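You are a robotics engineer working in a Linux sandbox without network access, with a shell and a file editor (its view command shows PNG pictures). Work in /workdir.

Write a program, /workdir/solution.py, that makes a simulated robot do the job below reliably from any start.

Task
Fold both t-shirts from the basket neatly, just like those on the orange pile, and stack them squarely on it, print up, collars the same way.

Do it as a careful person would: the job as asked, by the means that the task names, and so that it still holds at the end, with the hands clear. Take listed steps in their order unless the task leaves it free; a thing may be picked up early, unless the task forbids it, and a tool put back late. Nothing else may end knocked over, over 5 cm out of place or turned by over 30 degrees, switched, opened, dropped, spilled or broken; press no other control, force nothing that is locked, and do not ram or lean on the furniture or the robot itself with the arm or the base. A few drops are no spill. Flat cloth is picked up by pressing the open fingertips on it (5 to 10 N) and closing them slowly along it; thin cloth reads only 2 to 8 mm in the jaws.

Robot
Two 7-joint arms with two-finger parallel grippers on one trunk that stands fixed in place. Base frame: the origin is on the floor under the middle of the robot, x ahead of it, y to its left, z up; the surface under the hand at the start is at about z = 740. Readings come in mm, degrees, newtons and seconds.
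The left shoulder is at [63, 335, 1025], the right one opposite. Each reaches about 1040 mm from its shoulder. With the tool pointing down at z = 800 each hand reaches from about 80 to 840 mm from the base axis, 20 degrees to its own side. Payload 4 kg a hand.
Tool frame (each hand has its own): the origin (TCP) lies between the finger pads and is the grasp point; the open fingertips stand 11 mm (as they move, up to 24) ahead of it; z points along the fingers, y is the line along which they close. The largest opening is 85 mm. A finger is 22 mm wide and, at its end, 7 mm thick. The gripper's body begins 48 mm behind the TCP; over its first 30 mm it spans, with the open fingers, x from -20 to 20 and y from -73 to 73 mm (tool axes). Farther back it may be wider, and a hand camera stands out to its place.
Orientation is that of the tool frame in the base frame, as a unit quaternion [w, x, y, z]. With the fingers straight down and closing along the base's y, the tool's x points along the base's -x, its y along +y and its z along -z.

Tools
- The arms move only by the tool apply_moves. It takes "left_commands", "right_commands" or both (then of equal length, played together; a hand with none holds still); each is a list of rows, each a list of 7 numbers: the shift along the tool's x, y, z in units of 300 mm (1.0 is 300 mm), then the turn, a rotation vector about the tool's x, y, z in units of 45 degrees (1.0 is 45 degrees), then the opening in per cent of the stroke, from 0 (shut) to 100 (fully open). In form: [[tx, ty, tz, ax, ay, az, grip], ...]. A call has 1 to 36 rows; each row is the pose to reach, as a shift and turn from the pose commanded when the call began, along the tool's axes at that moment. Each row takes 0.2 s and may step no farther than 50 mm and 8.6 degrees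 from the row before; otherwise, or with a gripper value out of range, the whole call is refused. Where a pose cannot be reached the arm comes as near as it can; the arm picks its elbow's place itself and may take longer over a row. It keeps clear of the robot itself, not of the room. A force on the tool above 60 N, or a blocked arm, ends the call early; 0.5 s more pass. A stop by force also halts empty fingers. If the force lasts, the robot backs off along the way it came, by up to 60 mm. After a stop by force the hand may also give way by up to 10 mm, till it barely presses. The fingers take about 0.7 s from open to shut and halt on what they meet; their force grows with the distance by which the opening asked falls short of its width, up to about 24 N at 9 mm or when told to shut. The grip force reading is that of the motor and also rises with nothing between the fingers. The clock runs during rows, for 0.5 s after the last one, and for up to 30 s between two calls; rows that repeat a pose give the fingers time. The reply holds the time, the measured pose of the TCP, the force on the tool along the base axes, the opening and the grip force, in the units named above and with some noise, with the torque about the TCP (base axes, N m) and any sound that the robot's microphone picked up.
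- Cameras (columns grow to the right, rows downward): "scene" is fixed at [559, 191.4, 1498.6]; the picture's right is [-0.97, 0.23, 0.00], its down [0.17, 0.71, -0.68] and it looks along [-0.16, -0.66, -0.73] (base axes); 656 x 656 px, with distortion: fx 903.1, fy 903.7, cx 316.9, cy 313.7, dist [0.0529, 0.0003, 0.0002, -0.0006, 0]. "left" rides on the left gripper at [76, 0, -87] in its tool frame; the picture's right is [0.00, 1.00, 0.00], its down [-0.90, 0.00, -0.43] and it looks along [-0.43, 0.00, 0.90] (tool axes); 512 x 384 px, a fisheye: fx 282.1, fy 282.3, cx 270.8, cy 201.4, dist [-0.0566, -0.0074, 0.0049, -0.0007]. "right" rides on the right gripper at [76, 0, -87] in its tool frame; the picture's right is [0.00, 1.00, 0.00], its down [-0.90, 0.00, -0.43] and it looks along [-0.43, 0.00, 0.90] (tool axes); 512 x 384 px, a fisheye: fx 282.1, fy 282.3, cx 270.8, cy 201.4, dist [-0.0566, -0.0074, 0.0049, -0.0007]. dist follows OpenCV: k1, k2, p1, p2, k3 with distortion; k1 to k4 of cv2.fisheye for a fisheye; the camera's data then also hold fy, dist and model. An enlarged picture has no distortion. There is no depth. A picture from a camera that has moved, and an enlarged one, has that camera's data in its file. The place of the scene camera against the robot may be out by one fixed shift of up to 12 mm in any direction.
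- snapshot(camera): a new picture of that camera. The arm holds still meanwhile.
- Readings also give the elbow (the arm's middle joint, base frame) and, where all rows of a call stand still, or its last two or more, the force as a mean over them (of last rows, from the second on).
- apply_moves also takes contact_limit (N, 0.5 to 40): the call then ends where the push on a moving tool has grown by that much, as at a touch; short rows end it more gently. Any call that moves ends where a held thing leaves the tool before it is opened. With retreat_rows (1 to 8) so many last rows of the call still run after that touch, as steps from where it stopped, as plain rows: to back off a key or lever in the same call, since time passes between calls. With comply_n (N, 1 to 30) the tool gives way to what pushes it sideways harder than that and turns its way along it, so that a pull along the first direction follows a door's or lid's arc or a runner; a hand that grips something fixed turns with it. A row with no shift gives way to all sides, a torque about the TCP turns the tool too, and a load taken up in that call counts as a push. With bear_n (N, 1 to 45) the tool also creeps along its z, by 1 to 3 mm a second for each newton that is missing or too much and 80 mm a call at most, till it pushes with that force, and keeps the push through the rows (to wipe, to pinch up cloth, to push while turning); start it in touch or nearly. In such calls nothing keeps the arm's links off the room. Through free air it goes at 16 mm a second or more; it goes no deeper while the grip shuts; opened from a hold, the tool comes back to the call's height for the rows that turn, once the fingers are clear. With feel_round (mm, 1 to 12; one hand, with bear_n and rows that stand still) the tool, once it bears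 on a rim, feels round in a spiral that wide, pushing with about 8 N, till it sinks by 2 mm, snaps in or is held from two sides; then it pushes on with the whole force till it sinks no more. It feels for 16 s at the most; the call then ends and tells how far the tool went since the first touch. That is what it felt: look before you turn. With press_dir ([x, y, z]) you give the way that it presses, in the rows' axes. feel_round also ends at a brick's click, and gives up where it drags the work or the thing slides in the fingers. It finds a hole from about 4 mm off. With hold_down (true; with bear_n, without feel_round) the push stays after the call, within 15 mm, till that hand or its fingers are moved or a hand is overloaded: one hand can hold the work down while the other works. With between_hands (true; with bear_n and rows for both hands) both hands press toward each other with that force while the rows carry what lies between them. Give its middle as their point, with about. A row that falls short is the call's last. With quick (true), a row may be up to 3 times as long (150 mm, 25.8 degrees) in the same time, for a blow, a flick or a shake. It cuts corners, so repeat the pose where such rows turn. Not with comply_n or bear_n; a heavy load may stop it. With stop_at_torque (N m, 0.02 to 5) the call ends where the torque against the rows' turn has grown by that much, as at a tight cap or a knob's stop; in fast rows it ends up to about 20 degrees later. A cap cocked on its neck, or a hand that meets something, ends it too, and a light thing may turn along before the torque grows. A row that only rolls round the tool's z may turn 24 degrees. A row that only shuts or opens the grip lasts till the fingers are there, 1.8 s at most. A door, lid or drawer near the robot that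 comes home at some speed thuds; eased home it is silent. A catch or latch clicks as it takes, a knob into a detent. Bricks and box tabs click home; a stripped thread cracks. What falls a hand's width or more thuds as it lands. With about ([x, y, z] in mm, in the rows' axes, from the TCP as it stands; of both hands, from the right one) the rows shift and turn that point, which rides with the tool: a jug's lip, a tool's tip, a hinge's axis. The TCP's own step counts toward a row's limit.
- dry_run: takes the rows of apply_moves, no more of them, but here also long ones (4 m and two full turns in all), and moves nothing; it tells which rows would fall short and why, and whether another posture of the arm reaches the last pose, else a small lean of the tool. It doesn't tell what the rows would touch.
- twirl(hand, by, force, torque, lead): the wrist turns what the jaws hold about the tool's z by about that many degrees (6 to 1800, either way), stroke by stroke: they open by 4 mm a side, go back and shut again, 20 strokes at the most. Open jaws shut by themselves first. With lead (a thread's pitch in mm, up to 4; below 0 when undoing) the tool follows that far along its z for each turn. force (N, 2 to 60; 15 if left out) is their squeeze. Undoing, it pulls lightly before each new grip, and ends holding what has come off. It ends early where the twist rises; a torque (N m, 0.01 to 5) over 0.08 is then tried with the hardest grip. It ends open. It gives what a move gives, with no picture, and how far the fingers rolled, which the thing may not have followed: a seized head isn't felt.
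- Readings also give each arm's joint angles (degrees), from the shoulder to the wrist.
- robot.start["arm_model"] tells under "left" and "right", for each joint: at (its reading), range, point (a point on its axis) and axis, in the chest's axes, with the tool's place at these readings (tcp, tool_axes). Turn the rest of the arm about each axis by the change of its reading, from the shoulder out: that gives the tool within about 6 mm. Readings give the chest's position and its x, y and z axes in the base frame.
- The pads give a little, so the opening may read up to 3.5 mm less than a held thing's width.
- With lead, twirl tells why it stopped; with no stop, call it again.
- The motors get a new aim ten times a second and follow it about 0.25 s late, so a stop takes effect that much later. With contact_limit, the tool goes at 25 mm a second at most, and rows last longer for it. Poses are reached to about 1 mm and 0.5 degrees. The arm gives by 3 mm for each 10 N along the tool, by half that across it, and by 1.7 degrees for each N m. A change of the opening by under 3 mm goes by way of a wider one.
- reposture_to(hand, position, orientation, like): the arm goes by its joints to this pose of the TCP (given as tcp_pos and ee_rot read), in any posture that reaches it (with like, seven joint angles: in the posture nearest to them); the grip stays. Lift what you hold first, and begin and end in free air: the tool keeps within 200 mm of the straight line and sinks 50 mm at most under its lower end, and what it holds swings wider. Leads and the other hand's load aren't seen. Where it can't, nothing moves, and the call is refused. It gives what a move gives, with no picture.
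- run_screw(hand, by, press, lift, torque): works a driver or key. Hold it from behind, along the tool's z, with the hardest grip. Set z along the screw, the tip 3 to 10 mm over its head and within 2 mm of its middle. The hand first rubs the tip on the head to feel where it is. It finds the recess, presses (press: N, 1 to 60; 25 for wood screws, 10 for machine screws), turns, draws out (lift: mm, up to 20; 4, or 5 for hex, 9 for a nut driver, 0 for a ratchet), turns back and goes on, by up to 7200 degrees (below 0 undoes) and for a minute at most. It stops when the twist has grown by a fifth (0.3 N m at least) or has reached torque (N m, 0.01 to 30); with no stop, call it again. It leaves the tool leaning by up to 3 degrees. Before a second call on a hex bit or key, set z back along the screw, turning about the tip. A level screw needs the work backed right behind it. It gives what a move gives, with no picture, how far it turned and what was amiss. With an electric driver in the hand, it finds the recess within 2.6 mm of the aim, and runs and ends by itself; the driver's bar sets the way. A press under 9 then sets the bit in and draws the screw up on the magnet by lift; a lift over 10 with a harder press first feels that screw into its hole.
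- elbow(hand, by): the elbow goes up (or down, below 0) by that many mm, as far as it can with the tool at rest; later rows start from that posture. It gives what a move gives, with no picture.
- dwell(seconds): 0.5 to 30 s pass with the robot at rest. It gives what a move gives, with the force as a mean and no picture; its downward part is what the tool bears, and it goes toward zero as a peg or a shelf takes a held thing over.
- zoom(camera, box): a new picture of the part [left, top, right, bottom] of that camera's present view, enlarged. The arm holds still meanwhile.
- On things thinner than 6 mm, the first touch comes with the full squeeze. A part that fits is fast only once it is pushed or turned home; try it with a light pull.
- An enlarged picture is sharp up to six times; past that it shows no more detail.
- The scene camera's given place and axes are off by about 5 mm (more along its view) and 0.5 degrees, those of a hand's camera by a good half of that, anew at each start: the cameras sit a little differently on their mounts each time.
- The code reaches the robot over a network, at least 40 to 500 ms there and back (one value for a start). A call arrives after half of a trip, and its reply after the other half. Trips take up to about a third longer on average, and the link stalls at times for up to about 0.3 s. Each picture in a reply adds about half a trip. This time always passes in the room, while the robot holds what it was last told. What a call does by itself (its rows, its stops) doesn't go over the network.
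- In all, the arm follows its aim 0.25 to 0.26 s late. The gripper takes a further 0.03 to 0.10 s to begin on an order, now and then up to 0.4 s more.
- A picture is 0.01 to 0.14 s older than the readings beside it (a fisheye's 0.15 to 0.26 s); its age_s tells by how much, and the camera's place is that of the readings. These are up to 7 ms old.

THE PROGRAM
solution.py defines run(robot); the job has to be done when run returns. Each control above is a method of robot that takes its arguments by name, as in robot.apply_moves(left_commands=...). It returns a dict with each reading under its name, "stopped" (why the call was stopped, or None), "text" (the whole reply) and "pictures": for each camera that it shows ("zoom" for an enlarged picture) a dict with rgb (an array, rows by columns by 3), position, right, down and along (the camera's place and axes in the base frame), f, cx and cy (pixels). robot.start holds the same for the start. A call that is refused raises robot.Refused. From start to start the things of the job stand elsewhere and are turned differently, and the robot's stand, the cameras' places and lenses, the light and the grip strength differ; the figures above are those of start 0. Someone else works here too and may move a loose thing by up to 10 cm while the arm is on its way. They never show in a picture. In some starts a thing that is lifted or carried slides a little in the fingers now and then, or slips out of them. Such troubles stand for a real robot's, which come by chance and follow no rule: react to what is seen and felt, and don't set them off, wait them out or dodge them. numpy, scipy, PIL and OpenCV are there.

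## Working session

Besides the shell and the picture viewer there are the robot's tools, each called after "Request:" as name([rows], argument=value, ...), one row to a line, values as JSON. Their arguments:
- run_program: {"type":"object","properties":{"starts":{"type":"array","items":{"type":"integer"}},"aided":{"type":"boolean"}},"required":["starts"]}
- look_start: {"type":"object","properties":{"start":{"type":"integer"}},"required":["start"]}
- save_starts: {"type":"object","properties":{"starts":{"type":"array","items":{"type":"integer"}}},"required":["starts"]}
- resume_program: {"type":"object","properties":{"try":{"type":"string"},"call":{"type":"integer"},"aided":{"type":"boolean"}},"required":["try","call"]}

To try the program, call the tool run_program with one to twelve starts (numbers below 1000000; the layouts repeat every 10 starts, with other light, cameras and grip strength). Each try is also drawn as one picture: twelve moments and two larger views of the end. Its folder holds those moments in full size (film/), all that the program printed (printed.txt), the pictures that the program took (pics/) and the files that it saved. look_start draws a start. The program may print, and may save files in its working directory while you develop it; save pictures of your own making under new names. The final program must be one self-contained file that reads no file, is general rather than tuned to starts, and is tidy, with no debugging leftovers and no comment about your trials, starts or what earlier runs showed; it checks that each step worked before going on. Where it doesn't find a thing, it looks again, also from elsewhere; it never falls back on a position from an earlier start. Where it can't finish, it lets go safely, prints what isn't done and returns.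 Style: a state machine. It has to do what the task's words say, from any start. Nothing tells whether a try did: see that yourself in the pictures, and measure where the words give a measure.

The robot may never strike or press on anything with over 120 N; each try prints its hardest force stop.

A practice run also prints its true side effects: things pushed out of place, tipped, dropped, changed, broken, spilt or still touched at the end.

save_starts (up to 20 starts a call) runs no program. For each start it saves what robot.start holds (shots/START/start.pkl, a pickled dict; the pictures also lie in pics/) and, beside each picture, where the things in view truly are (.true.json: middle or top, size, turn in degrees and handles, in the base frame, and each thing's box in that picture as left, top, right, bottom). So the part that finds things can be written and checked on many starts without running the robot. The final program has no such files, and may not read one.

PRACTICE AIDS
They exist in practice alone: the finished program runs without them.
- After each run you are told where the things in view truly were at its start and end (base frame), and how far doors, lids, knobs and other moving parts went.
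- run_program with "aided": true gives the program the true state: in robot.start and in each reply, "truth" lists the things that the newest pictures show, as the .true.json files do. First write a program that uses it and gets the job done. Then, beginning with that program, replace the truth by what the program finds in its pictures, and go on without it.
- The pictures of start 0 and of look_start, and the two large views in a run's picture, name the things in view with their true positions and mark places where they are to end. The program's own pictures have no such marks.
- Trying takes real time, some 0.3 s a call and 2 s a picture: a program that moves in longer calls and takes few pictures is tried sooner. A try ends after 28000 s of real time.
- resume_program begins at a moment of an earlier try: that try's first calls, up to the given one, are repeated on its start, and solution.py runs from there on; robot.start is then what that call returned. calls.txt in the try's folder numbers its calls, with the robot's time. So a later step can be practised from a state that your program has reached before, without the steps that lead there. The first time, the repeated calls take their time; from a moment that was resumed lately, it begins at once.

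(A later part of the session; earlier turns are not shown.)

View /workdir/view/starts0.png

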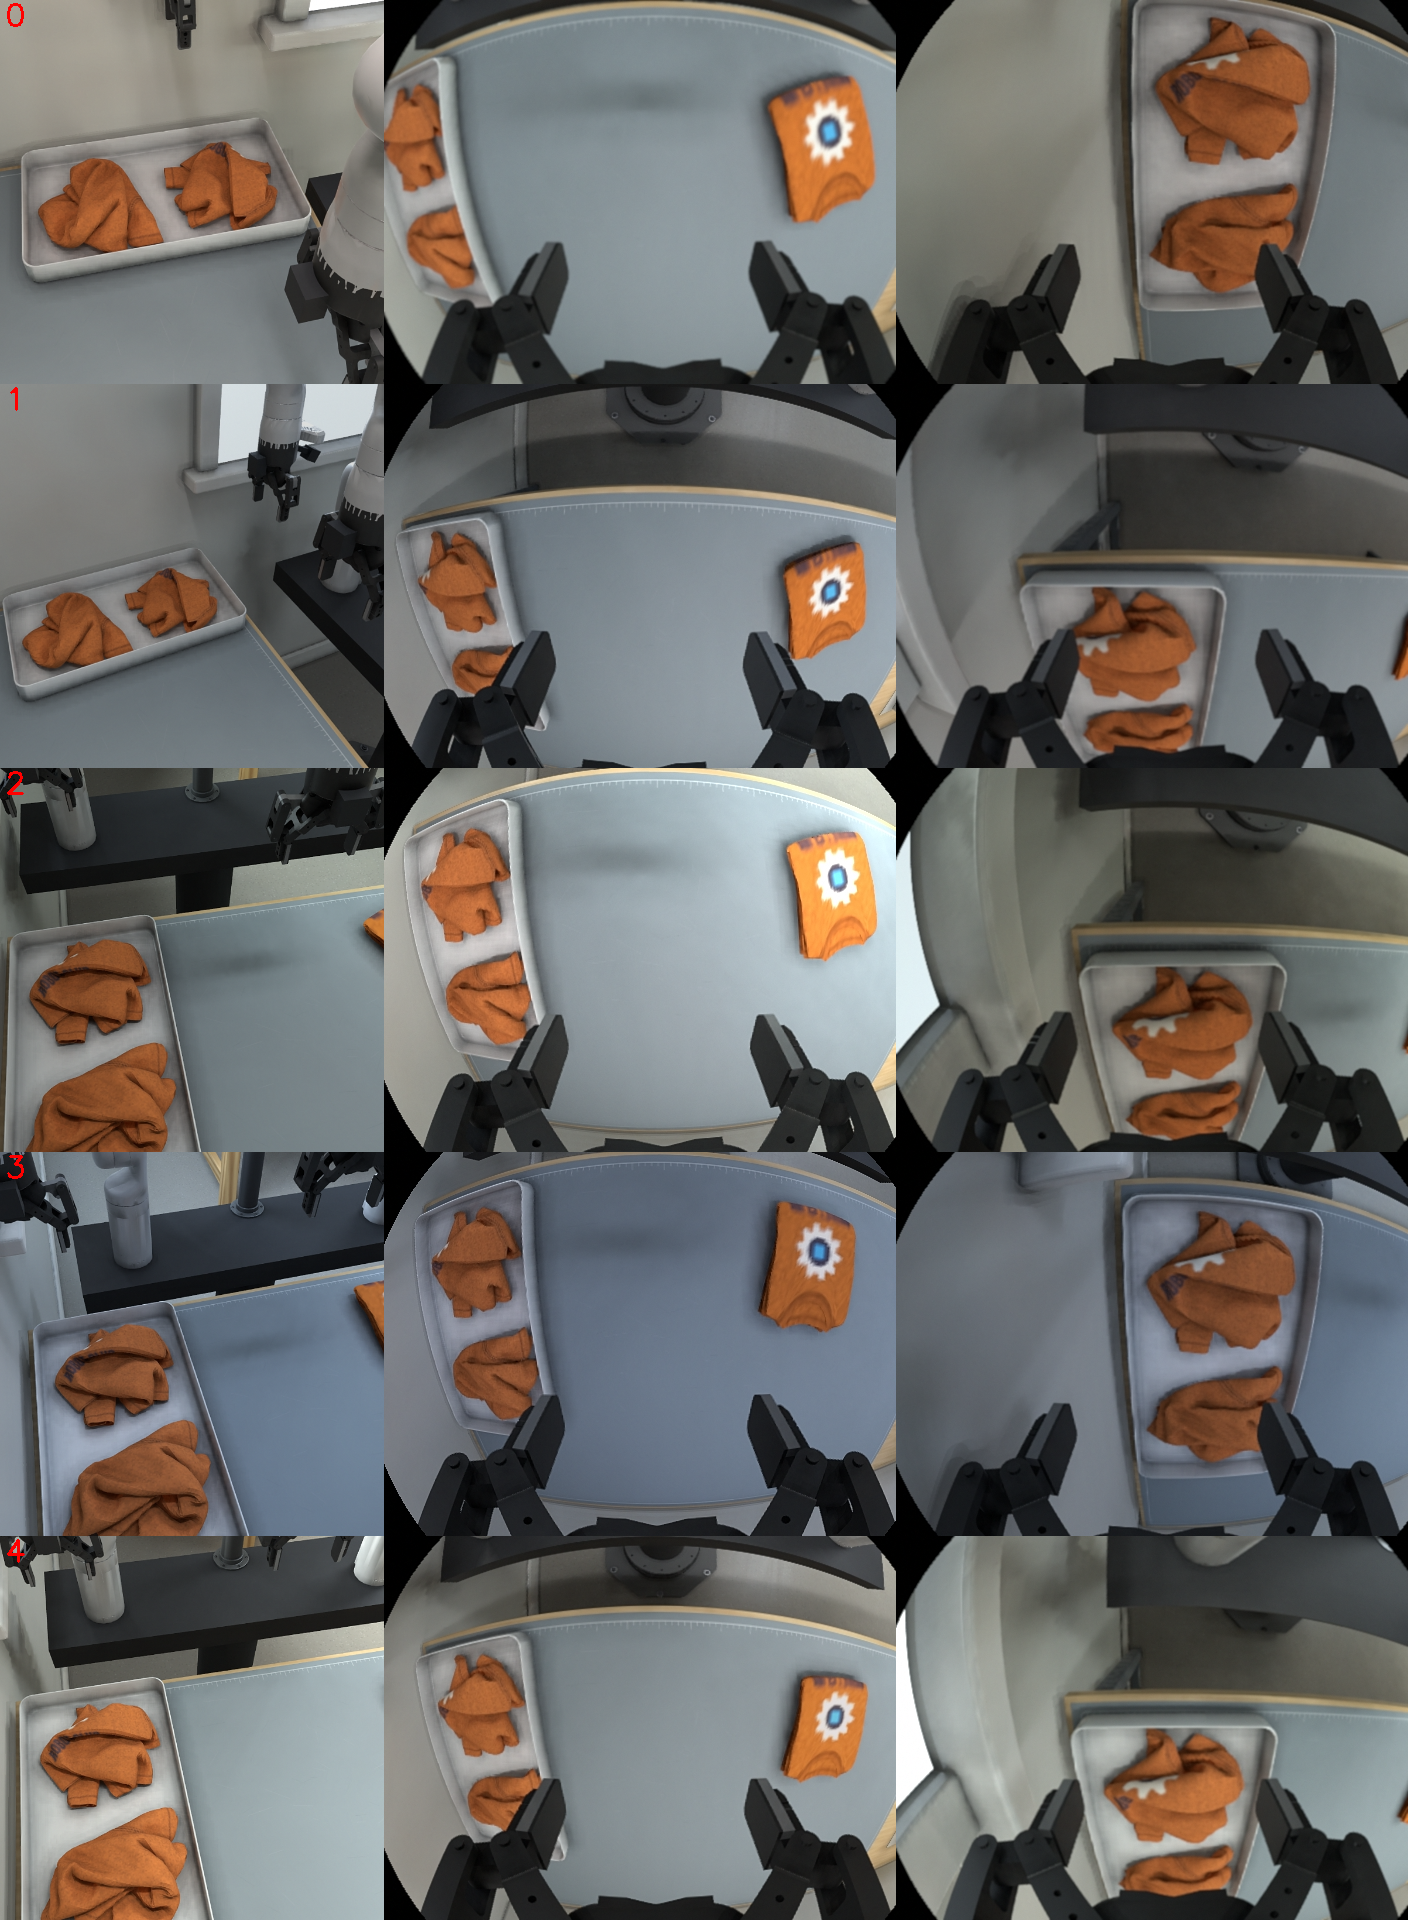

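View /workdir/view/starts1.png

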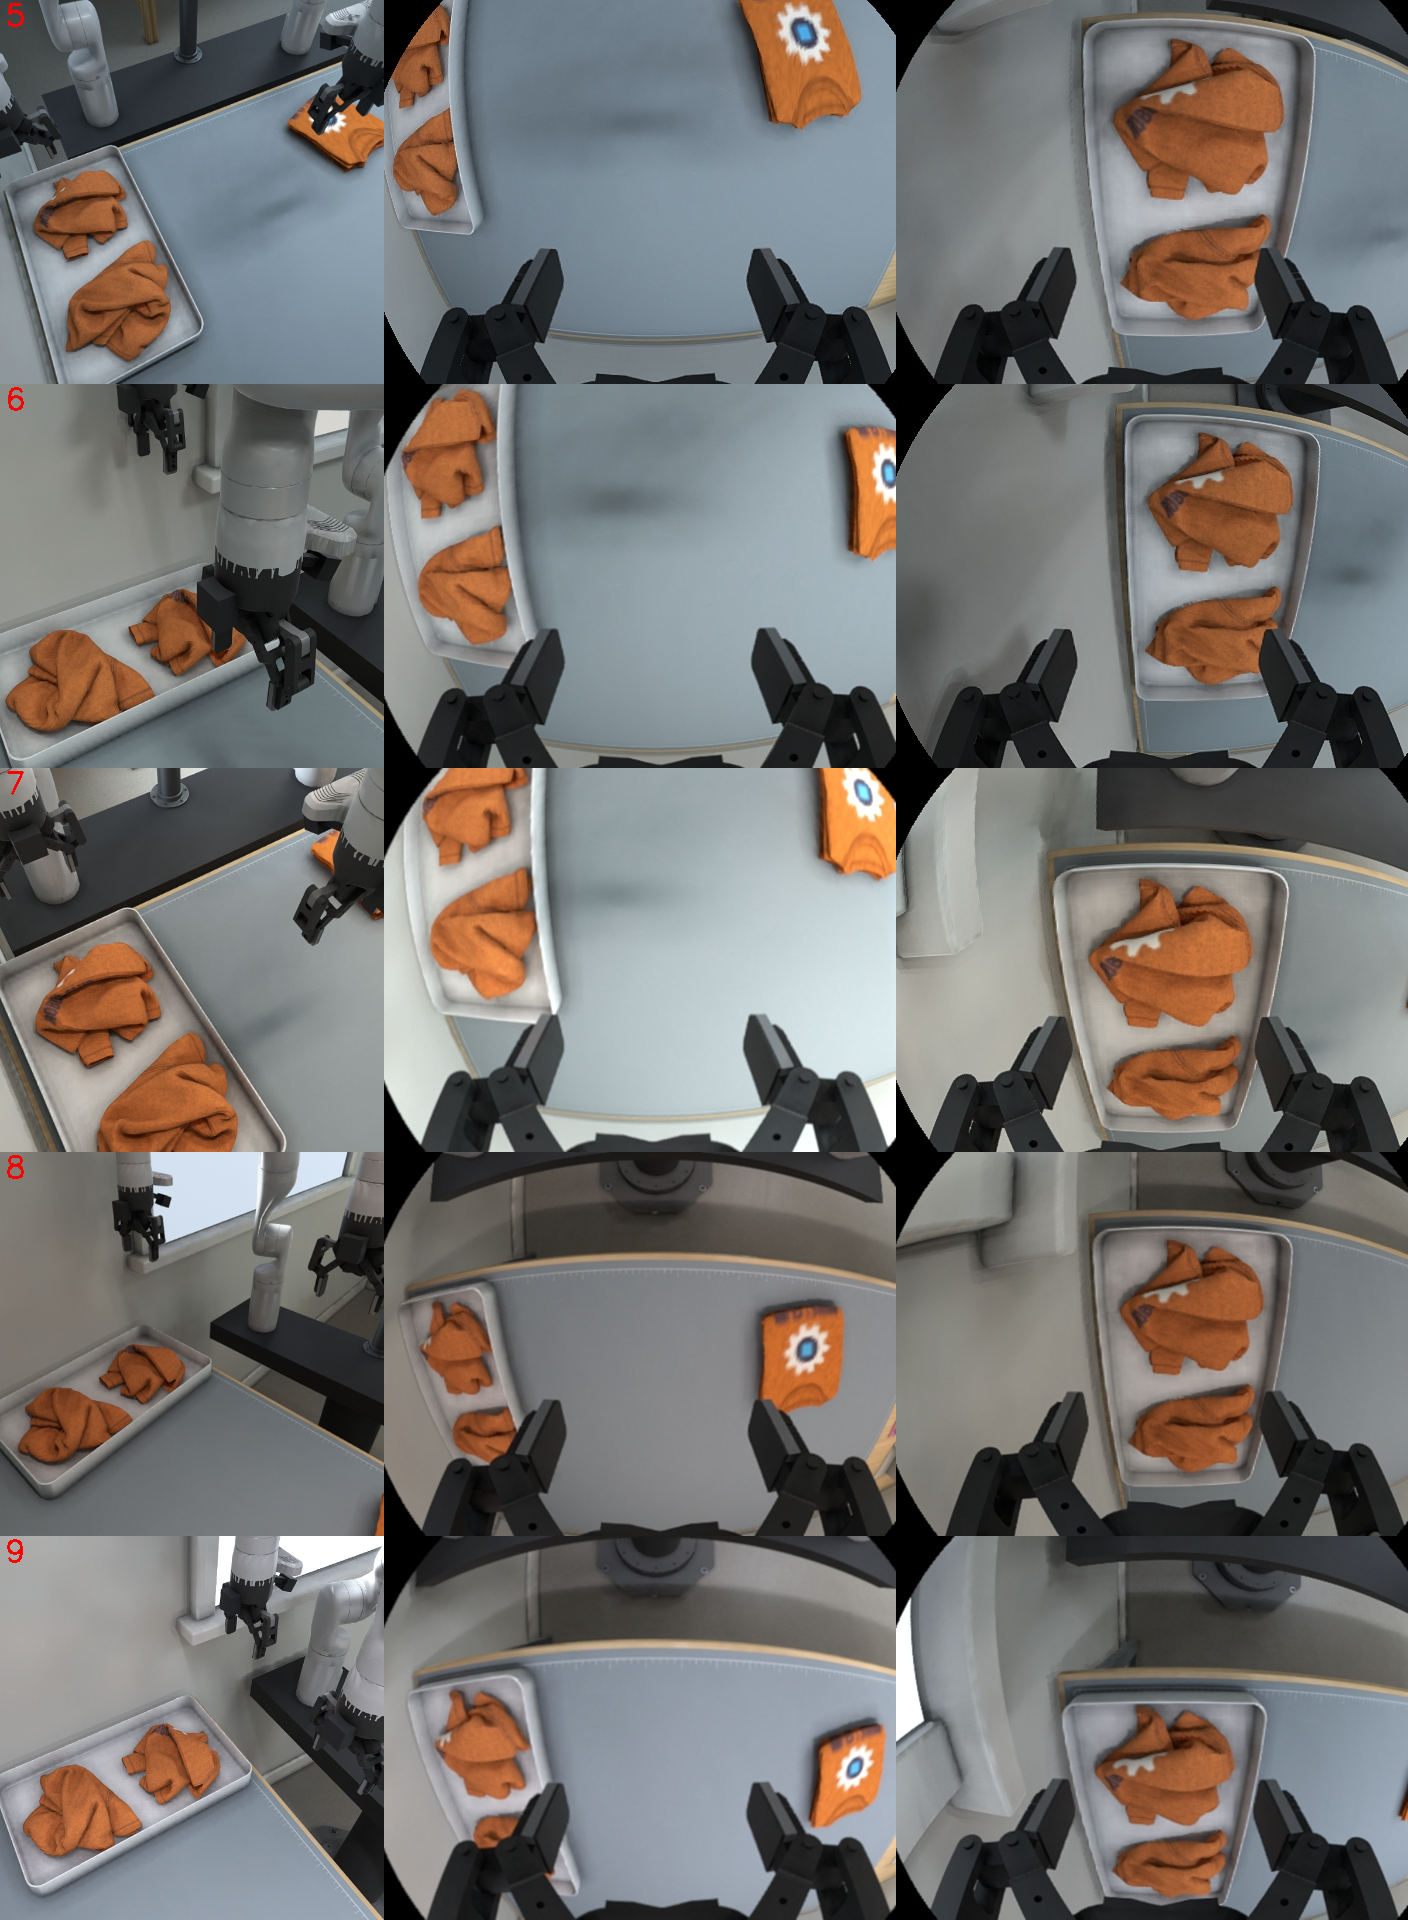

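```bash
cd /workdir; python3 -c "
import json,pickle
for s in range(20):
    seen={}
    for c in ['scene','left','right']:
        for t in json.load(open(f'shots/{s}/pics/000_{c}.true.json'))['things']:
            t.pop('box',None)
            seen[(t['name'],tuple(t['centre']))]=t
    d=pickle.load(open(f'shots/{s}/start.pkl','rb'))
    p=d['pictures']['scene']
    print('==',s,d['left_tcp_pos'],d['right_tcp_pos'],p['position'],p['along'],p['f'],p['rgb'].shape,d['pictures']['left']['f'],d['pictures']['left']['rgb'].shape,d['chest position'])
    for t in seen.values():
        print('   ',{k:v for k,v in t.items() if k not in('corners','own_corners')})
"
```

```text
== 0 [376.0, -11.2, 1030.9] [402.2, -569.6, 1047.4] [ 559.   191.4 1498.6] [-0.16   -0.6636 -0.7307] 903.1 (656, 656, 3) 282.1 (384, 512, 3) [-0.0, 0.0, 1024.8]
    {'name': 'orange t-shirt', 'centre': [575.0, -460.0, 770.0], 'top_z': 817.0, 'lies_open': 0.24, 'neck': [574.0, -575.0, 745.0]}
    {'name': 'orange t-shirt', 'centre': [336.0, -465.0, 766.0], 'top_z': 813.0, 'lies_open': 0.22, 'neck': [287.0, -509.0, 746.0]}
    {'name': 'shirt basket', 'centre': [460.0, -475.0, 765.0], 'size': [280.0, 500.0, 50.0], 'yaw': -91.0, 'tilt': 0, 'foot_top_z': [740.0, 790.0]}
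    {'name': 'folded orange t-shirt', 'centre': [386.0, 256.0, 771.0], 'size': [189.0, 229.0, 21.0], 'yaw': -66.0, 'tilt': 0, 'foot_top_z': [761.0, 782.0]}
    {'name': 'folded orange t-shirt', 'centre': [393.0, 263.0, 750.0], 'size': [189.0, 229.0, 21.0], 'yaw': -68.0, 'tilt': 0, 'foot_top_z': [738.0, 762.0]}
== 1 [374.4, -37.0, 1060.9] [287.6, -358.6, 1006.0] [ 762.3  280.8 1470.4] [-0.325  -0.7167 -0.617 ] 736.9 (656, 656, 3) 282.1 (384, 512, 3) [-0.0, -0.1, 1024.8]
    {'name': 'orange t-shirt', 'centre': [719.0, -410.0, 770.0], 'top_z': 817.0, 'lies_open': 0.24, 'neck': [719.0, -525.0, 745.0]}
    {'name': 'orange t-shirt', 'centre': [480.0, -415.0, 766.0], 'top_z': 813.0, 'lies_open': 0.23, 'neck': [432.0, -459.0, 746.0]}
    {'name': 'shirt basket', 'centre': [605.0, -424.0, 765.0], 'size': [280.0, 500.0, 50.0], 'yaw': -91.0, 'tilt': 0, 'foot_top_z': [740.0, 790.0]}
== 2 [542.6, 29.3, 1081.5] [300.7, -348.2, 1019.4] [ 987.1 -233.7 1529.2] [-0.5693  0.0975 -0.8163] 826.6 (656, 656, 3) 282.1 (384, 512, 3) [-0.2, -0.2, 1024.9]
    {'name': 'orange t-shirt', 'centre': [732.0, -304.0, 770.0], 'top_z': 817.0, 'lies_open': 0.24, 'neck': [734.0, -419.0, 745.0]}
    {'name': 'orange t-shirt', 'centre': [493.0, -315.0, 766.0], 'top_z': 813.0, 'lies_open': 0.23, 'neck': [446.0, -360.0, 746.0]}
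    {'name': 'shirt basket', 'centre': [618.0, -322.0, 765.0], 'size': [280.0, 500.0, 50.0], 'yaw': -89.0, 'tilt': 0, 'foot_top_z': [740.0, 790.0]}
    {'name': 'folded orange t-shirt', 'centre': [520.0, 342.0, 771.0], 'size': [189.0, 229.0, 21.0], 'yaw': -69.0, 'tilt': 0, 'foot_top_z': [761.0, 782.0]}
== 3 [452.1, -84.3, 1105.5] [395.0, -509.0, 1067.4] [ 926.3 -425.2 1461.9] [-0.6258  0.1591 -0.7636] 786.7 (656, 656, 3) 282.1 (384, 512, 3) [0.2, -0.1, 1025.0]
    {'name': 'orange t-shirt', 'centre': [633.0, -411.0, 770.0], 'top_z': 817.0, 'lies_open': 0.24, 'neck': [634.0, -526.0, 745.0]}
    {'name': 'orange t-shirt', 'centre': [394.0, -418.0, 766.0], 'top_z': 813.0, 'lies_open': 0.22, 'neck': [346.0, -462.0, 746.0]}
    {'name': 'shirt basket', 'centre': [519.0, -426.0, 765.0], 'size': [280.0, 500.0, 50.0], 'yaw': -90.0, 'tilt': 0, 'foot_top_z': [740.0, 790.0]}
    {'name': 'folded orange t-shirt', 'centre': [423.0, 188.0, 771.0], 'size': [189.0, 229.0, 21.0], 'yaw': -93.0, 'tilt': 0, 'foot_top_z': [761.0, 782.0]}
== 4 [375.1, -27.8, 1101.5] [253.7, -383.1, 1017.8] [ 888.4 -304.4 1564. ] [-0.5217  0.098  -0.8475] 818.0 (656, 656, 3) 282.1 (384, 512, 3) [0.1, -0.0, 1024.8]
    {'name': 'orange t-shirt', 'centre': [676.0, -356.0, 770.0], 'top_z': 817.0, 'lies_open': 0.24, 'neck': [677.0, -471.0, 745.0]}
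    {'name': 'orange t-shirt', 'centre': [437.0, -366.0, 766.0], 'top_z': 813.0, 'lies_open': 0.23, 'neck': [389.0, -410.0, 746.0]}
    {'name': 'shirt basket', 'centre': [561.0, -373.0, 765.0], 'size': [280.0, 500.0, 50.0], 'yaw': -90.0, 'tilt': 0, 'foot_top_z': [740.0, 790.0]}
== 5 [543.3, -13.8, 1064.8] [356.7, -522.5, 1021.4] [ 805.9 -445.  1556.7] [-0.4679  0.2357 -0.8518] 636.8 (656, 656, 3) 282.1 (384, 512, 3) [-0.0, -0.1, 1024.7]
    {'name': 'orange t-shirt', 'centre': [571.0, -463.0, 770.0], 'top_z': 817.0, 'lies_open': 0.24, 'neck': [571.0, -578.0, 745.0]}
    {'name': 'orange t-shirt', 'centre': [332.0, -470.0, 766.0], 'top_z': 813.0, 'lies_open': 0.23, 'neck': [284.0, -515.0, 746.0]}
    {'name': 'shirt basket', 'centre': [456.0, -479.0, 765.0], 'size': [280.0, 500.0, 50.0], 'yaw': -90.0, 'tilt': 0, 'foot_top_z': [740.0, 790.0]}
    {'name': 'folded orange t-shirt', 'centre': [407.0, 216.0, 771.0], 'size': [189.0, 229.0, 21.0], 'yaw': -70.0, 'tilt': 0, 'foot_top_z': [761.0, 782.0]}
    {'name': 'folded orange t-shirt', 'centre': [416.0, 225.0, 750.0], 'size': [189.0, 229.0, 21.0], 'yaw': -72.0, 'tilt': 0, 'foot_top_z': [738.0, 762.0]}
== 6 [535.6, -92.6, 1017.2] [410.2, -507.7, 1077.9] [ 769.8  173.7 1383.9] [-0.4391 -0.6972 -0.5667] 831.3 (656, 656, 3) 282.1 (384, 512, 3) [-0.2, -0.1, 1024.8]
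    {'name': 'orange t-shirt', 'centre': [631.0, -410.0, 770.0], 'top_z': 817.0, 'lies_open': 0.24, 'neck': [631.0, -525.0, 745.0]}
    {'name': 'orange t-shirt', 'centre': [392.0, -416.0, 766.0], 'top_z': 813.0, 'lies_open': 0.23, 'neck': [344.0, -460.0, 746.0]}
    {'name': 'shirt basket', 'centre': [517.0, -425.0, 765.0], 'size': [280.0, 500.0, 50.0], 'yaw': -90.0, 'tilt': 0, 'foot_top_z': [740.0, 790.0]}
== 7 [537.6, -78.2, 1033.3] [265.5, -375.2, 1015.3] [ 752.1 -421.8 1552.2] [-0.4421  0.2595 -0.8586] 840.9 (656, 656, 3) 282.1 (384, 512, 3) [-0.0, -0.1, 1024.8]
    {'name': 'orange t-shirt', 'centre': [576.0, -352.0, 770.0], 'top_z': 817.0, 'lies_open': 0.24, 'neck': [577.0, -467.0, 745.0]}
    {'name': 'orange t-shirt', 'centre': [337.0, -360.0, 766.0], 'top_z': 813.0, 'lies_open': 0.23, 'neck': [289.0, -405.0, 746.0]}
    {'name': 'shirt basket', 'centre': [462.0, -368.0, 765.0], 'size': [280.0, 500.0, 50.0], 'yaw': -90.0, 'tilt': 0, 'foot_top_z': [740.0, 790.0]}
== 8 [376.0, -4.3, 1089.7] [444.7, -463.0, 1070.4] [ 977.   177.5 1399.7] [-0.6051 -0.558  -0.5679] 624.8 (656, 656, 3) 282.1 (384, 512, 3) [-0.1, -0.1, 1024.9]
    {'name': 'orange t-shirt', 'centre': [726.0, -406.0, 770.0], 'top_z': 817.0, 'lies_open': 0.24, 'neck': [728.0, -521.0, 745.0]}
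    {'name': 'orange t-shirt', 'centre': [487.0, -417.0, 766.0], 'top_z': 813.0, 'lies_open': 0.22, 'neck': [440.0, -462.0, 746.0]}
    {'name': 'shirt basket', 'centre': [612.0, -424.0, 765.0], 'size': [280.0, 500.0, 50.0], 'yaw': -89.0, 'tilt': 0, 'foot_top_z': [740.0, 790.0]}
    {'name': 'folded orange t-shirt', 'centre': [517.0, 270.0, 771.0], 'size': [189.0, 229.0, 21.0], 'yaw': -79.0, 'tilt': 0, 'foot_top_z': [761.0, 782.0]}
== 9 [376.1, -7.8, 1037.5] [329.3, -321.2, 1038.7] [ 768.9  194.2 1559.9] [-0.3338 -0.5624 -0.7565] 734.5 (656, 656, 3) 282.1 (384, 512, 3) [0.1, -0.1, 1024.8]
    {'name': 'orange t-shirt', 'centre': [728.0, -306.0, 770.0], 'top_z': 817.0, 'lies_open': 0.24, 'neck': [730.0, -421.0, 745.0]}
    {'name': 'orange t-shirt', 'centre': [489.0, -316.0, 766.0], 'top_z': 813.0, 'lies_open': 0.23, 'neck': [442.0, -361.0, 746.0]}
    {'name': 'shirt basket', 'centre': [614.0, -323.0, 765.0], 'size': [280.0, 500.0, 50.0], 'yaw': -90.0, 'tilt': 0, 'foot_top_z': [740.0, 790.0]}
== 10 [543.1, -12.7, 1086.5] [388.5, -554.8, 1078.5] [ 777.6  255.  1346.3] [-0.4569 -0.7576 -0.4661] 903.1 (656, 656, 3) 282.1 (384, 512, 3) [-0.0, 0.1, 1024.6]
    {'name': 'orange t-shirt', 'centre': [575.0, -460.0, 770.0], 'top_z': 817.0, 'lies_open': 0.24, 'neck': [574.0, -575.0, 745.0]}
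    {'name': 'orange t-shirt', 'centre': [336.0, -465.0, 766.0], 'top_z': 813.0, 'lies_open': 0.22, 'neck': [287.0, -509.0, 746.0]}
    {'name': 'shirt basket', 'centre': [460.0, -475.0, 765.0], 'size': [280.0, 500.0, 50.0], 'yaw': -91.0, 'tilt': 0, 'foot_top_z': [740.0, 790.0]}
    {'name': 'folded orange t-shirt', 'centre': [386.0, 256.0, 771.0], 'size': [189.0, 229.0, 21.0], 'yaw': -66.0, 'tilt': 0, 'foot_top_z': [761.0, 782.0]}
== 11 [373.9, -40.6, 1057.4] [269.0, -372.9, 1008.4] [1034.  -288.7 1509.7] [-0.635   0.0308 -0.7719] 869.2 (656, 656, 3) 282.1 (384, 512, 3) [0.0, 0.0, 1024.6]
    {'name': 'orange t-shirt', 'centre': [719.0, -409.0, 770.0], 'top_z': 817.0, 'lies_open': 0.24, 'neck': [719.0, -524.0, 745.0]}
    {'name': 'orange t-shirt', 'centre': [480.0, -415.0, 766.0], 'top_z': 813.0, 'lies_open': 0.23, 'neck': [432.0, -459.0, 746.0]}
    {'name': 'shirt basket', 'centre': [605.0, -424.0, 765.0], 'size': [280.0, 500.0, 50.0], 'yaw': -91.0, 'tilt': 0, 'foot_top_z': [740.0, 790.0]}
== 12 [376.2, 3.4, 1108.8] [439.9, -414.0, 1085.0] [ 961.7  226.3 1342.1] [-0.6085 -0.5873 -0.5337] 662.7 (656, 656, 3) 282.1 (384, 512, 3) [-0.1, -0.0, 1024.8]
    {'name': 'orange t-shirt', 'centre': [732.0, -304.0, 770.0], 'top_z': 817.0, 'lies_open': 0.24, 'neck': [735.0, -419.0, 745.0]}
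    {'name': 'orange t-shirt', 'centre': [494.0, -315.0, 766.0], 'top_z': 813.0, 'lies_open': 0.23, 'neck': [446.0, -360.0, 746.0]}
    {'name': 'shirt basket', 'centre': [618.0, -321.0, 765.0], 'size': [280.0, 500.0, 50.0], 'yaw': -89.0, 'tilt': 0, 'foot_top_z': [740.0, 790.0]}
== 13 [374.6, -33.8, 1098.3] [354.3, -514.2, 1068.8] [ 772.8  281.3 1295.2] [-0.4579 -0.7712 -0.4421] 765.1 (656, 656, 3) 282.1 (384, 512, 3) [-0.0, 0.0, 1024.9]
    {'name': 'orange t-shirt', 'centre': [633.0, -411.0, 770.0], 'top_z': 817.0, 'lies_open': 0.24, 'neck': [634.0, -526.0, 745.0]}
    {'name': 'orange t-shirt', 'centre': [394.0, -418.0, 766.0], 'top_z': 813.0, 'lies_open': 0.22, 'neck': [346.0, -462.0, 746.0]}
    {'name': 'shirt basket', 'centre': [519.0, -426.0, 765.0], 'size': [280.0, 500.0, 50.0], 'yaw': -90.0, 'tilt': 0, 'foot_top_z': [740.0, 790.0]}
    {'name': 'folded orange t-shirt', 'centre': [423.0, 188.0, 771.0], 'size': [189.0, 229.0, 21.0], 'yaw': -93.0, 'tilt': 0, 'foot_top_z': [761.0, 782.0]}
    {'name': 'folded orange t-shirt', 'centre': [433.0, 189.0, 750.0], 'size': [189.0, 229.0, 21.0], 'yaw': -95.0, 'tilt': 0, 'foot_top_z': [738.0, 762.0]}
== 14 [375.9, -12.4, 1054.8] [253.2, -383.8, 1008.5] [ 920.3 -344.4 1535.7] [-0.5487  0.135  -0.825 ] 836.8 (656, 656, 3) 282.1 (384, 512, 3) [0.1, 0.0, 1024.9]
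    {'name': 'orange t-shirt', 'centre': [676.0, -356.0, 770.0], 'top_z': 817.0, 'lies_open': 0.24, 'neck': [677.0, -471.0, 745.0]}
    {'name': 'orange t-shirt', 'centre': [437.0, -366.0, 766.0], 'top_z': 813.0, 'lies_open': 0.23, 'neck': [389.0, -410.0, 746.0]}
    {'name': 'shirt basket', 'centre': [561.0, -373.0, 765.0], 'size': [280.0, 500.0, 50.0], 'yaw': -90.0, 'tilt': 0, 'foot_top_z': [740.0, 790.0]}
    {'name': 'folded orange t-shirt', 'centre': [490.0, 315.0, 771.0], 'size': [189.0, 229.0, 21.0], 'yaw': -88.0, 'tilt': 0, 'foot_top_z': [761.0, 782.0]}
== 15 [453.5, -75.9, 1092.8] [377.0, -538.9, 1038.5] [ 673.3   75.2 1514.4] [-0.3088 -0.597  -0.7405] 903.1 (656, 656, 3) 282.1 (384, 512, 3) [-0.1, 0.1, 1024.8]
    {'name': 'orange t-shirt', 'centre': [571.0, -463.0, 770.0], 'top_z': 817.0, 'lies_open': 0.24, 'neck': [571.0, -578.0, 745.0]}
    {'name': 'orange t-shirt', 'centre': [332.0, -470.0, 766.0], 'top_z': 813.0, 'lies_open': 0.23, 'neck': [284.0, -515.0, 746.0]}
    {'name': 'shirt basket', 'centre': [456.0, -479.0, 765.0], 'size': [280.0, 500.0, 50.0], 'yaw': -90.0, 'tilt': 0, 'foot_top_z': [740.0, 790.0]}
    {'name': 'folded orange t-shirt', 'centre': [407.0, 216.0, 771.0], 'size': [189.0, 229.0, 21.0], 'yaw': -70.0, 'tilt': 0, 'foot_top_z': [761.0, 782.0]}
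== 16 [543.3, -6.8, 1065.8] [267.6, -373.4, 1028.5] [ 921.7 -275.9 1532.8] [-0.5868  0.0794 -0.8058] 773.8 (656, 656, 3) 282.1 (384, 512, 3) [-0.2, 0.0, 1024.7]
    {'name': 'orange t-shirt', 'centre': [631.0, -411.0, 770.0], 'top_z': 817.0, 'lies_open': 0.24, 'neck': [631.0, -526.0, 745.0]}
    {'name': 'orange t-shirt', 'centre': [392.0, -416.0, 766.0], 'top_z': 813.0, 'lies_open': 0.23, 'neck': [344.0, -461.0, 746.0]}
    {'name': 'shirt basket', 'centre': [517.0, -426.0, 765.0], 'size': [280.0, 500.0, 50.0], 'yaw': -90.0, 'tilt': 0, 'foot_top_z': [740.0, 790.0]}
    {'name': 'folded orange t-shirt', 'centre': [457.0, 284.0, 771.0], 'size': [189.0, 229.0, 21.0], 'yaw': -75.0, 'tilt': 0, 'foot_top_z': [761.0, 782.0]}
    {'name': 'folded orange t-shirt', 'centre': [467.0, 296.0, 750.0], 'size': [189.0, 229.0, 21.0], 'yaw': -77.0, 'tilt': 0, 'foot_top_z': [738.0, 762.0]}
== 17 [375.9, -18.3, 1036.5] [268.9, -372.6, 1072.4] [ 603.4  384.5 1376.7] [-0.2116 -0.841  -0.498 ] 903.1 (656, 656, 3) 282.1 (384, 512, 3) [-0.0, 0.1, 1024.8]
    {'name': 'orange t-shirt', 'centre': [576.0, -352.0, 770.0], 'top_z': 817.0, 'lies_open': 0.24, 'neck': [577.0, -467.0, 745.0]}
    {'name': 'orange t-shirt', 'centre': [337.0, -360.0, 766.0], 'top_z': 813.0, 'lies_open': 0.23, 'neck': [289.0, -405.0, 746.0]}
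    {'name': 'shirt basket', 'centre': [462.0, -368.0, 765.0], 'size': [280.0, 500.0, 50.0], 'yaw': -90.0, 'tilt': 0, 'foot_top_z': [740.0, 790.0]}
    {'name': 'folded orange t-shirt', 'centre': [354.0, 250.0, 771.0], 'size': [189.0, 229.0, 21.0], 'yaw': -84.0, 'tilt': 0, 'foot_top_z': [761.0, 782.0]}
    {'name': 'folded orange t-shirt', 'centre': [366.0, 259.0, 750.0], 'size': [189.0, 229.0, 21.0], 'yaw': -87.0, 'tilt': 0, 'foot_top_z': [738.0, 762.0]}
== 18 [454.2, -70.7, 1081.2] [401.7, -436.4, 1022.1] [1058.6 -366.8 1459.6] [-0.6604  0.1224 -0.7409] 850.5 (656, 656, 3) 282.1 (384, 512, 3) [-0.0, 0.1, 1024.8]
    {'name': 'orange t-shirt', 'centre': [726.0, -406.0, 770.0], 'top_z': 817.0, 'lies_open': 0.24, 'neck': [728.0, -521.0, 745.0]}
    {'name': 'orange t-shirt', 'centre': [487.0, -417.0, 766.0], 'top_z': 813.0, 'lies_open': 0.22, 'neck': [440.0, -462.0, 746.0]}
    {'name': 'shirt basket', 'centre': [612.0, -424.0, 765.0], 'size': [280.0, 500.0, 50.0], 'yaw': -89.0, 'tilt': 0, 'foot_top_z': [740.0, 790.0]}
== 19 [376.1, -6.2, 1013.3] [336.9, -313.4, 1064.0] [ 791.4  279.7 1493.7] [-0.3535 -0.6585 -0.6643] 763.6 (656, 656, 3) 282.1 (384, 512, 3) [-0.1, -0.0, 1024.8]
    {'name': 'orange t-shirt', 'centre': [728.0, -306.0, 770.0], 'top_z': 817.0, 'lies_open': 0.24, 'neck': [730.0, -421.0, 745.0]}
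    {'name': 'orange t-shirt', 'centre': [489.0, -316.0, 766.0], 'top_z': 813.0, 'lies_open': 0.23, 'neck': [442.0, -361.0, 746.0]}
    {'name': 'shirt basket', 'centre': [614.0, -323.0, 765.0], 'size': [280.0, 500.0, 50.0], 'yaw': -90.0, 'tilt': 0, 'foot_top_z': [740.0, 790.0]}
```

```bash
cd /workdir; mkdir -p dev; cat > dev/base.py <<'EOF'
import time
import numpy as np
import cv2
from scipy.spatial.transform import Rotation as Rot

HANDS = ("left", "right")
DOWN = np.diag([-1.0, 1.0, -1.0])


def rot(axis, deg):
    return Rot.from_euler(axis, deg, degrees=True).as_matrix()


def down(yaw=0.0, pitch=0.0, roll=0.0):
    """Tool pointing down; pitch>0 tips the fingers toward the camera side."""
    return rot("z", yaw) @ rot("y", pitch) @ rot("x", roll) @ DOWN


def quat(R):
    x, y, z, w = Rot.from_matrix(R).as_quat()
    return [float(w), float(x), float(y), float(z)]


class Arms:
    def __init__(self, robot):
        self.robot = robot
        self.last = robot.start
        self.grip = {h: (100.0 if robot.start[h + "_opening"] > 70 else 0.0 if robot.start[h + "_opening"] < 25 else robot.start[h + "_opening"] / .85) for h in HANDS}

    def pos(self, h):
        return np.array(self.last[h + "_tcp_pos"], float)

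    def ori(self, h):
        w, x, y, z = self.last[h + "_ee_rot"]
        return Rot.from_quat([x, y, z, w]).as_matrix()

    def play(self, paths, **kw):
        n = max(len(p) for p in paths.values())
        for a in range(0, n, 36):
            args = {}
            for h, path in paths.items():
                path = path + [path[-1]] * (n - len(path))
                p0, R0 = self.pos(h), self.ori(h)
                rows = []
                for p, R, g in path[a:a + 36]:
                    rows.append([*(R0.T @ (p - p0) / 300), *(Rot.from_matrix(R0.T @ R).as_rotvec(degrees=True) / 45), g])
                    self.grip[h] = g
                args[h + "_commands"] = np.array(rows).tolist()
            t = time.time(); t0 = self.last["time_s"]
            self.last = self.robot.apply_moves(**args, **kw)
            print("move %d rows sim %.1f real %.1f" % (len(rows), self.last["time_s"] - t0, time.time() - t), self.last["stopped"], list(self.last["pictures"]),
                  *[(h, self.last[h + "_tcp_pos"], self.last[h + "_opening"], self.last[h + "_ft_force"]) for h in paths])
            if self.last["stopped"]:
                break
        return self.last

    def go(self, step=45.0, turn=8.0, hold=0, kw={}, **goals):
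        plan, n = {}, 1
        for h, (p, R, g) in goals.items():
            p0, R0 = self.pos(h), self.ori(h)
            p = p0 if p is None else np.array(p, float)
            R = R0 if R is None else R
            rv = Rot.from_matrix(R0.T @ R).as_rotvec(degrees=True)
            plan[h] = (p0, R0, p, rv, self.grip[h] if g is None else g)
            n = max(n, int(np.ceil(np.linalg.norm(p - p0) / step)), int(np.ceil(np.linalg.norm(rv) / turn)))
        paths = {}
        for h, (p0, R0, p, rv, g) in plan.items():
            paths[h] = [(p0 + (p - p0) * k / n, R0 @ Rot.from_rotvec(rv * k / n, degrees=True).as_matrix(), g) for k in list(range(1, n + 1)) + [n] * hold]
        return self.play(paths, **kw)

    def snap(self, cam):
        t = time.time()
        r = self.robot.snapshot(camera=cam)
        print("snap", cam, "real %.1f" % (time.time() - t), r.get("time_s"))
        return r["pictures"][cam]

EOF
cat > dev/e1.py <<'EOF'
def run(robot):
    import os
    print(os.getcwd())
    A = Arms(robot)
    r = A.go(left=([560, 0, 1250], down(0, 15), 100), right=([400, -450, 1100], down(), 100))
    print(r["text"])
    A.snap("left")
    t=time.time()
    r = robot.zoom(camera="left", box=[100, 20, 420, 260]); print(r["text"], time.time()-t, r["pictures"]["zoom"]["rgb"].shape)
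    A.go(left=([500, 100, 1200], down(0, -30), 100))
    A.snap("left")
    A.go(left=([430, 256, 950], down(24, 15), 100))
    A.snap("left")
    r = robot.zoom(camera="left", box=[130, 20, 410, 300]); print(r["text"], r["pictures"]["zoom"]["rgb"].shape)
    A.go(left=([450, 300, 1100], down(0), 100), right=([470, 0, 880], down(114, -25), 100))
    A.snap("right")
    r = robot.zoom(camera="right", box=[130, 60, 410, 270]); print(r["text"])
    A.go(right=([620, -460, 950], down(0, 15), 100))
    A.snap("right")
    r = robot.zoom(camera="right", box=[130, 20, 410, 300])
    A.go(right=([575, -460, 850], down(0), 60))
    r = A.go(right=([575, -460, 775], down(0), 60), kw=dict(contact_limit=6)); print(r["text"])
    r = A.go(right=(None, None, 0), hold=2); print(r["text"])
    r = A.go(right=([575, -440, 1200], None, 0)); print(r["text"]); print(r.get("truth"))
    A.snap("scene")
    A.go(right=([575, -150, 1250], None, 0), left=([500, 250, 1050], down(-80, -60), 100))
    A.snap("left")
    r = robot.zoom(camera="left", box=[130, 20, 410, 300]); print(r.get("truth"))
EOF
cat dev/base.py dev/e1.py > solution.py
```

```text
(no output)
```

Request:
run_program(starts=[0], aided=true)

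```text
start 0: the program ran to its end; ended at 29 s after 22 calls; force stops 0; side effects: club shirt0 is still touched; picture: runs/003_start0/film.png
truly, at the start (base frame, mm): orange t-shirt middle [575.0, -460.0, 770.0], its own corners (two of the hem, then the upper outer ends) [[557.0, -452.0, 745.0], [591.0, -511.0, 745.0], [612.0, -548.0, 749.0], [510.0, -386.0, 745.0]], the middle of its top edge [574.0, -575.0, 745.0], 24% lying open; orange t-shirt middle [336.0, -465.0, 766.0], its own corners (two of the hem, then the upper outer ends) [[388.0, -459.0, 749.0], [369.0, -467.0, 746.0], [299.0, -407.0, 745.0], [420.0, -545.0, 745.0]], the middle of its top edge [287.0, -509.0, 746.0], 22% lying open; shirt basket middle [460.0, -475.0, 765.0], turned -91.0 degrees; folded orange t-shirt middle [386.0, 256.0, 771.0], turned -66.0 degrees; folded orange t-shirt middle [393.0, 263.0, 750.0], turned -68.0 degrees
truly, at the end (base frame, mm): orange t-shirt middle [558.0, -335.0, 1111.0], its own corners (two of the hem, then the upper outer ends) [[544.0, -286.0, 948.0], [510.0, -333.0, 959.0], [577.0, -358.0, 1077.0], [495.0, -313.0, 1083.0]], the middle of its top edge [561.0, -416.0, 1080.0], 12% lying open; orange t-shirt middle [336.0, -465.0, 766.0], its own corners (two of the hem, then the upper outer ends) [[388.0, -459.0, 749.0], [369.0, -467.0, 746.0], [299.0, -407.0, 745.0], [420.0, -545.0, 745.0]], the middle of its top edge [287.0, -509.0, 746.0], 22% lying open; folded orange t-shirt middle [386.0, 256.0, 771.0], turned -66.0 degrees; folded orange t-shirt middle [393.0, 263.0, 750.0], turned -68.0 degrees
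: [-0.002, -0.002, 1.0, -0.002]
right_ft_force: [-0.2, 0.4, -0.2]
right_ft_torque: [-0.01, 0.01, 0.01]
right_opening: 7.1
right_finger_force: 19.3
right_joint angles: [-2.9, 36.5, 32.4, 28.9, -20.6, 117.6, -159.8]
right_elbow: [312.5, -353.0, 1359.7]
right joints allow a turn about the tool's z of: [10.0, -350.0]
chest position: [-0.0, 0.0, 1024.8]
chest axes: [[1.0, 0.0, 0.0], [0.0, 1.0, 0.0], [0.0, 0.0, 1.0]]
[{'name': 'orange t-shirt', 'centre': [561.0, -433.0, 1094.0], 'corners': [[487.0, -453.0, 1135.0], [608.0, -500.0, 1105.0], [638.0, -391.0, 952.0], [497.0, -371.0, 1089.0]], 'top_z': 1197.0, 'own_corners': [[544.0, -387.0, 931.0], [511.0, -432.0, 943.0], [580.0, -456.0, 1060.0], [498.0, -411.0, 1067.0]], 'lies_open': 0.13, 'neck': [563.0, -513.0, 1063.0]}, {'name': 'orange t-shirt', 'centre': [336.0, -465.0, 766.0], 'corners': [[257.0, -405.0, 754.0], [328.0, -579.0, 764.0], [441.0, -538.0, 759.0], [419.0, -390.0, 746.0]], 'top_z': 813.0, 'own_corners': [[388.0, -459.0, 749.0], [369.0, -467.0, 746.0], [299.0, -407.0, 745.0], [420.0, -545.0, 745.0]], 'lies_open': 0.22, 'neck': [287.0, -509.0, 746.0]}, {'name': 'folded orange t-shirt', 'centre': [386.0, 256.0, 771.0], 'size': [189.0, 229.0, 21.0], 'yaw': -66.0, 'tilt': 0, 'foot_top_z': [761.0, 782.0]}]
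snap scene real 3.2 None
move 13 rows sim 2.6 real 16.9 None [] ('right', [573.4, -340.9, 1211.1], 7.1, [-0.1, 0.2, -1.0]) ('left', [469.9, 280.8, 1081.5], 85.6, [-0.6, 0.0, 0.4])
snap left real 2.1 None
[{'name': 'orange t-shirt', 'centre': [558.0, -336.0, 1111.0], 'corners': [[484.0, -355.0, 1152.0], [606.0, -402.0, 1124.0], [638.0, -305.0, 969.0], [502.0, -272.0, 1106.0]], 'top_z': 1214.0, 'own_corners': [[542.0, -294.0, 947.0], [510.0, -336.0, 959.0], [577.0, -361.0, 1078.0], [495.0, -316.0, 1082.0]], 'lies_open': 0.13, 'neck': [562.0, -416.0, 1081.0]}, {'name': 'orange t-shirt', 'centre': [336.0, -465.0, 766.0], 'corners': [[257.0, -405.0, 754.0], [328.0, -579.0, 764.0], [441.0, -538.0, 759.0], [419.0, -390.0, 746.0]], 'top_z': 813.0, 'own_corners': [[388.0, -459.0, 749.0], [369.0, -467.0, 746.0], [299.0, -407.0, 745.0], [420.0, -545.0, 745.0]], 'lies_open': 0.22, 'neck': [287.0, -509.0, 746.0]}, {'name': 'folded orange t-shirt', 'centre': [386.0, 256.0, 771.0], 'size': [189.0, 229.0, 21.0], 'yaw': -66.0, 'tilt': 0, 'foot_top_z': [761.0, 782.0]}, {'name': 'folded orange t-shirt', 'centre': [393.0, 263.0, 750.0], 'size': [189.0, 229.0, 21.0], 'yaw': -68.0, 'tilt': 0, 'foot_top_z': [738.0, 762.0]}]
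```

```bash
cd /workdir; ls -R runs/003_start0 | head -70; cut -c1-330 runs/003_start0/printed.txt | grep -v "^left_\|^right_\|^chest\|^\[{"; cat runs/003_start0/calls.txt | cut -c1-200 | head -8
```

```text
runs/003_start0:
calls.txt
film
film.png
pics
printed.txt
solution.py

runs/003_start0/film:
00_0s.png
01_6s.png
02_6s.png
03_14s.png
04_14s.png
05_20s.png
06_20s.png
07_26s.png
08_26s.png
09_26s.png
10_26s.png
11_29s.png

runs/003_start0/pics:
000_left.json
000_left.png
000_right.json
000_right.png
000_scene.json
000_scene.png
002_left.json
002_left.png
003_zoom.json
003_zoom.png
005_left.json
005_left.png
008_left.json
008_left.png
009_zoom.json
009_zoom.png
011_right.json
011_right.png
012_zoom.json
012_zoom.png
015_right.json
015_right.png
016_zoom.json
016_zoom.png
023_scene.json
023_scene.png
025_left.json
025_left.png
026_zoom.json
026_zoom.png
/workdir/runs/003_start0
move 7 rows sim 2.0 real 2.5 None [] ('left', [475.9, -5.4, 1151.4], 85.6, [1.0, -0.7, 0.1]) ('right', [400.9, -501.0, 1077.6], 85.1, [0.4, 0.3, 0.1])
time_s: 2.0
left hand out of reach, approached as far as the arm can: row 4 (row 4: joint 6 at its end (1 is at the shoulder); short by 7.0 mm and 1.0 degrees)
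left joints allow a turn about the tool's z of: [40.0, -320.0]
right joints allow a turn about the tool's z of: [30.0, -330.0]
snap left real 1.6 None
1.08 times; it has an f, cx and cy of its own 1.3558785915374756 (512, 512, 3)
move 5 rows sim 2.0 real 1.4 None [] ('left', [500.9, 101.3, 1197.9], 85.6, [0.4, 0.2, -0.5])
snap left real 1.9 None
move 7 rows sim 2.2 real 1.9 None [] ('left', [429.5, 254.6, 949.9], 85.6, [-0.2, -0.1, 1.0])
snap left real 2.4 None
1.31 times; it has an f, cx and cy of its own (512, 512, 3)
move 15 rows sim 4.2 real 3.7 None [] ('left', [450.8, 300.4, 1101.4], 85.6, [0.1, -0.9, 0.0]) ('right', [470.0, 2.3, 879.5], 85.1, [0.9, -0.1, -0.1])
snap right real 2.8 None
1.45 times; it has an f, cx and cy of its own
move 15 rows sim 4.0 real 2.5 None [] ('right', [616.4, -463.6, 950.2], 85.1, [0.0, -0.5, -0.5])
snap right real 1.9 None
move 3 rows sim 1.9 real 1.3 None [] ('right', [576.2, -460.3, 852.7], 51.2, [0.3, -0.6, 1.3])
move 2 rows sim 3.9 real 23.4 stopped in row 2 (right hand): the force on the tool changed by as much as was asked; the commanded pose now lies on the row's line, as far along as the tool got [] ('right', [575.9, -460.8, 782.6], 51.3, [0.2, -0.3, 3.6])
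time_s: 20.2
right joints allow a turn about the tool's z of: [50.0, -360.0]
stopped in row 2 (right hand): the force on the tool changed by as much as was asked; the commanded pose now lies on the row's line, as far along as the tool got
move 3 rows sim 2.4 real 30.7 None [] ('right', [576.5, -461.3, 785.0], 7.4, [-0.8, -0.7, 9.0])
time_s: 22.6
right joints allow a turn about the tool's z of: [50.0, -360.0]
move 10 rows sim 3.4 real 26.4 None [] ('right', [576.7, -440.1, 1194.2], 7.1, [-0.2, 0.4, -0.2])
time_s: 26.0
right joints allow a turn about the tool's z of: [10.0, -350.0]
snap scene real 3.2 None
move 13 rows sim 2.6 real 16.9 None [] ('right', [573.4, -340.9, 1211.1], 7.1, [-0.1, 0.2, -1.0]) ('left', [469.9, 280.8, 1081.5], 85.6, [-0.6, 0.0, 0.4])
snap left real 2.1 None
1 2.0 s apply_moves
2 2.2 s snapshot
3 2.3 s zoom
4 4.0 s apply_moves
5 4.1 s snapshot
6 6.2 s apply_moves
7 6.3 s snapshot
8 6.5 s zoom
```

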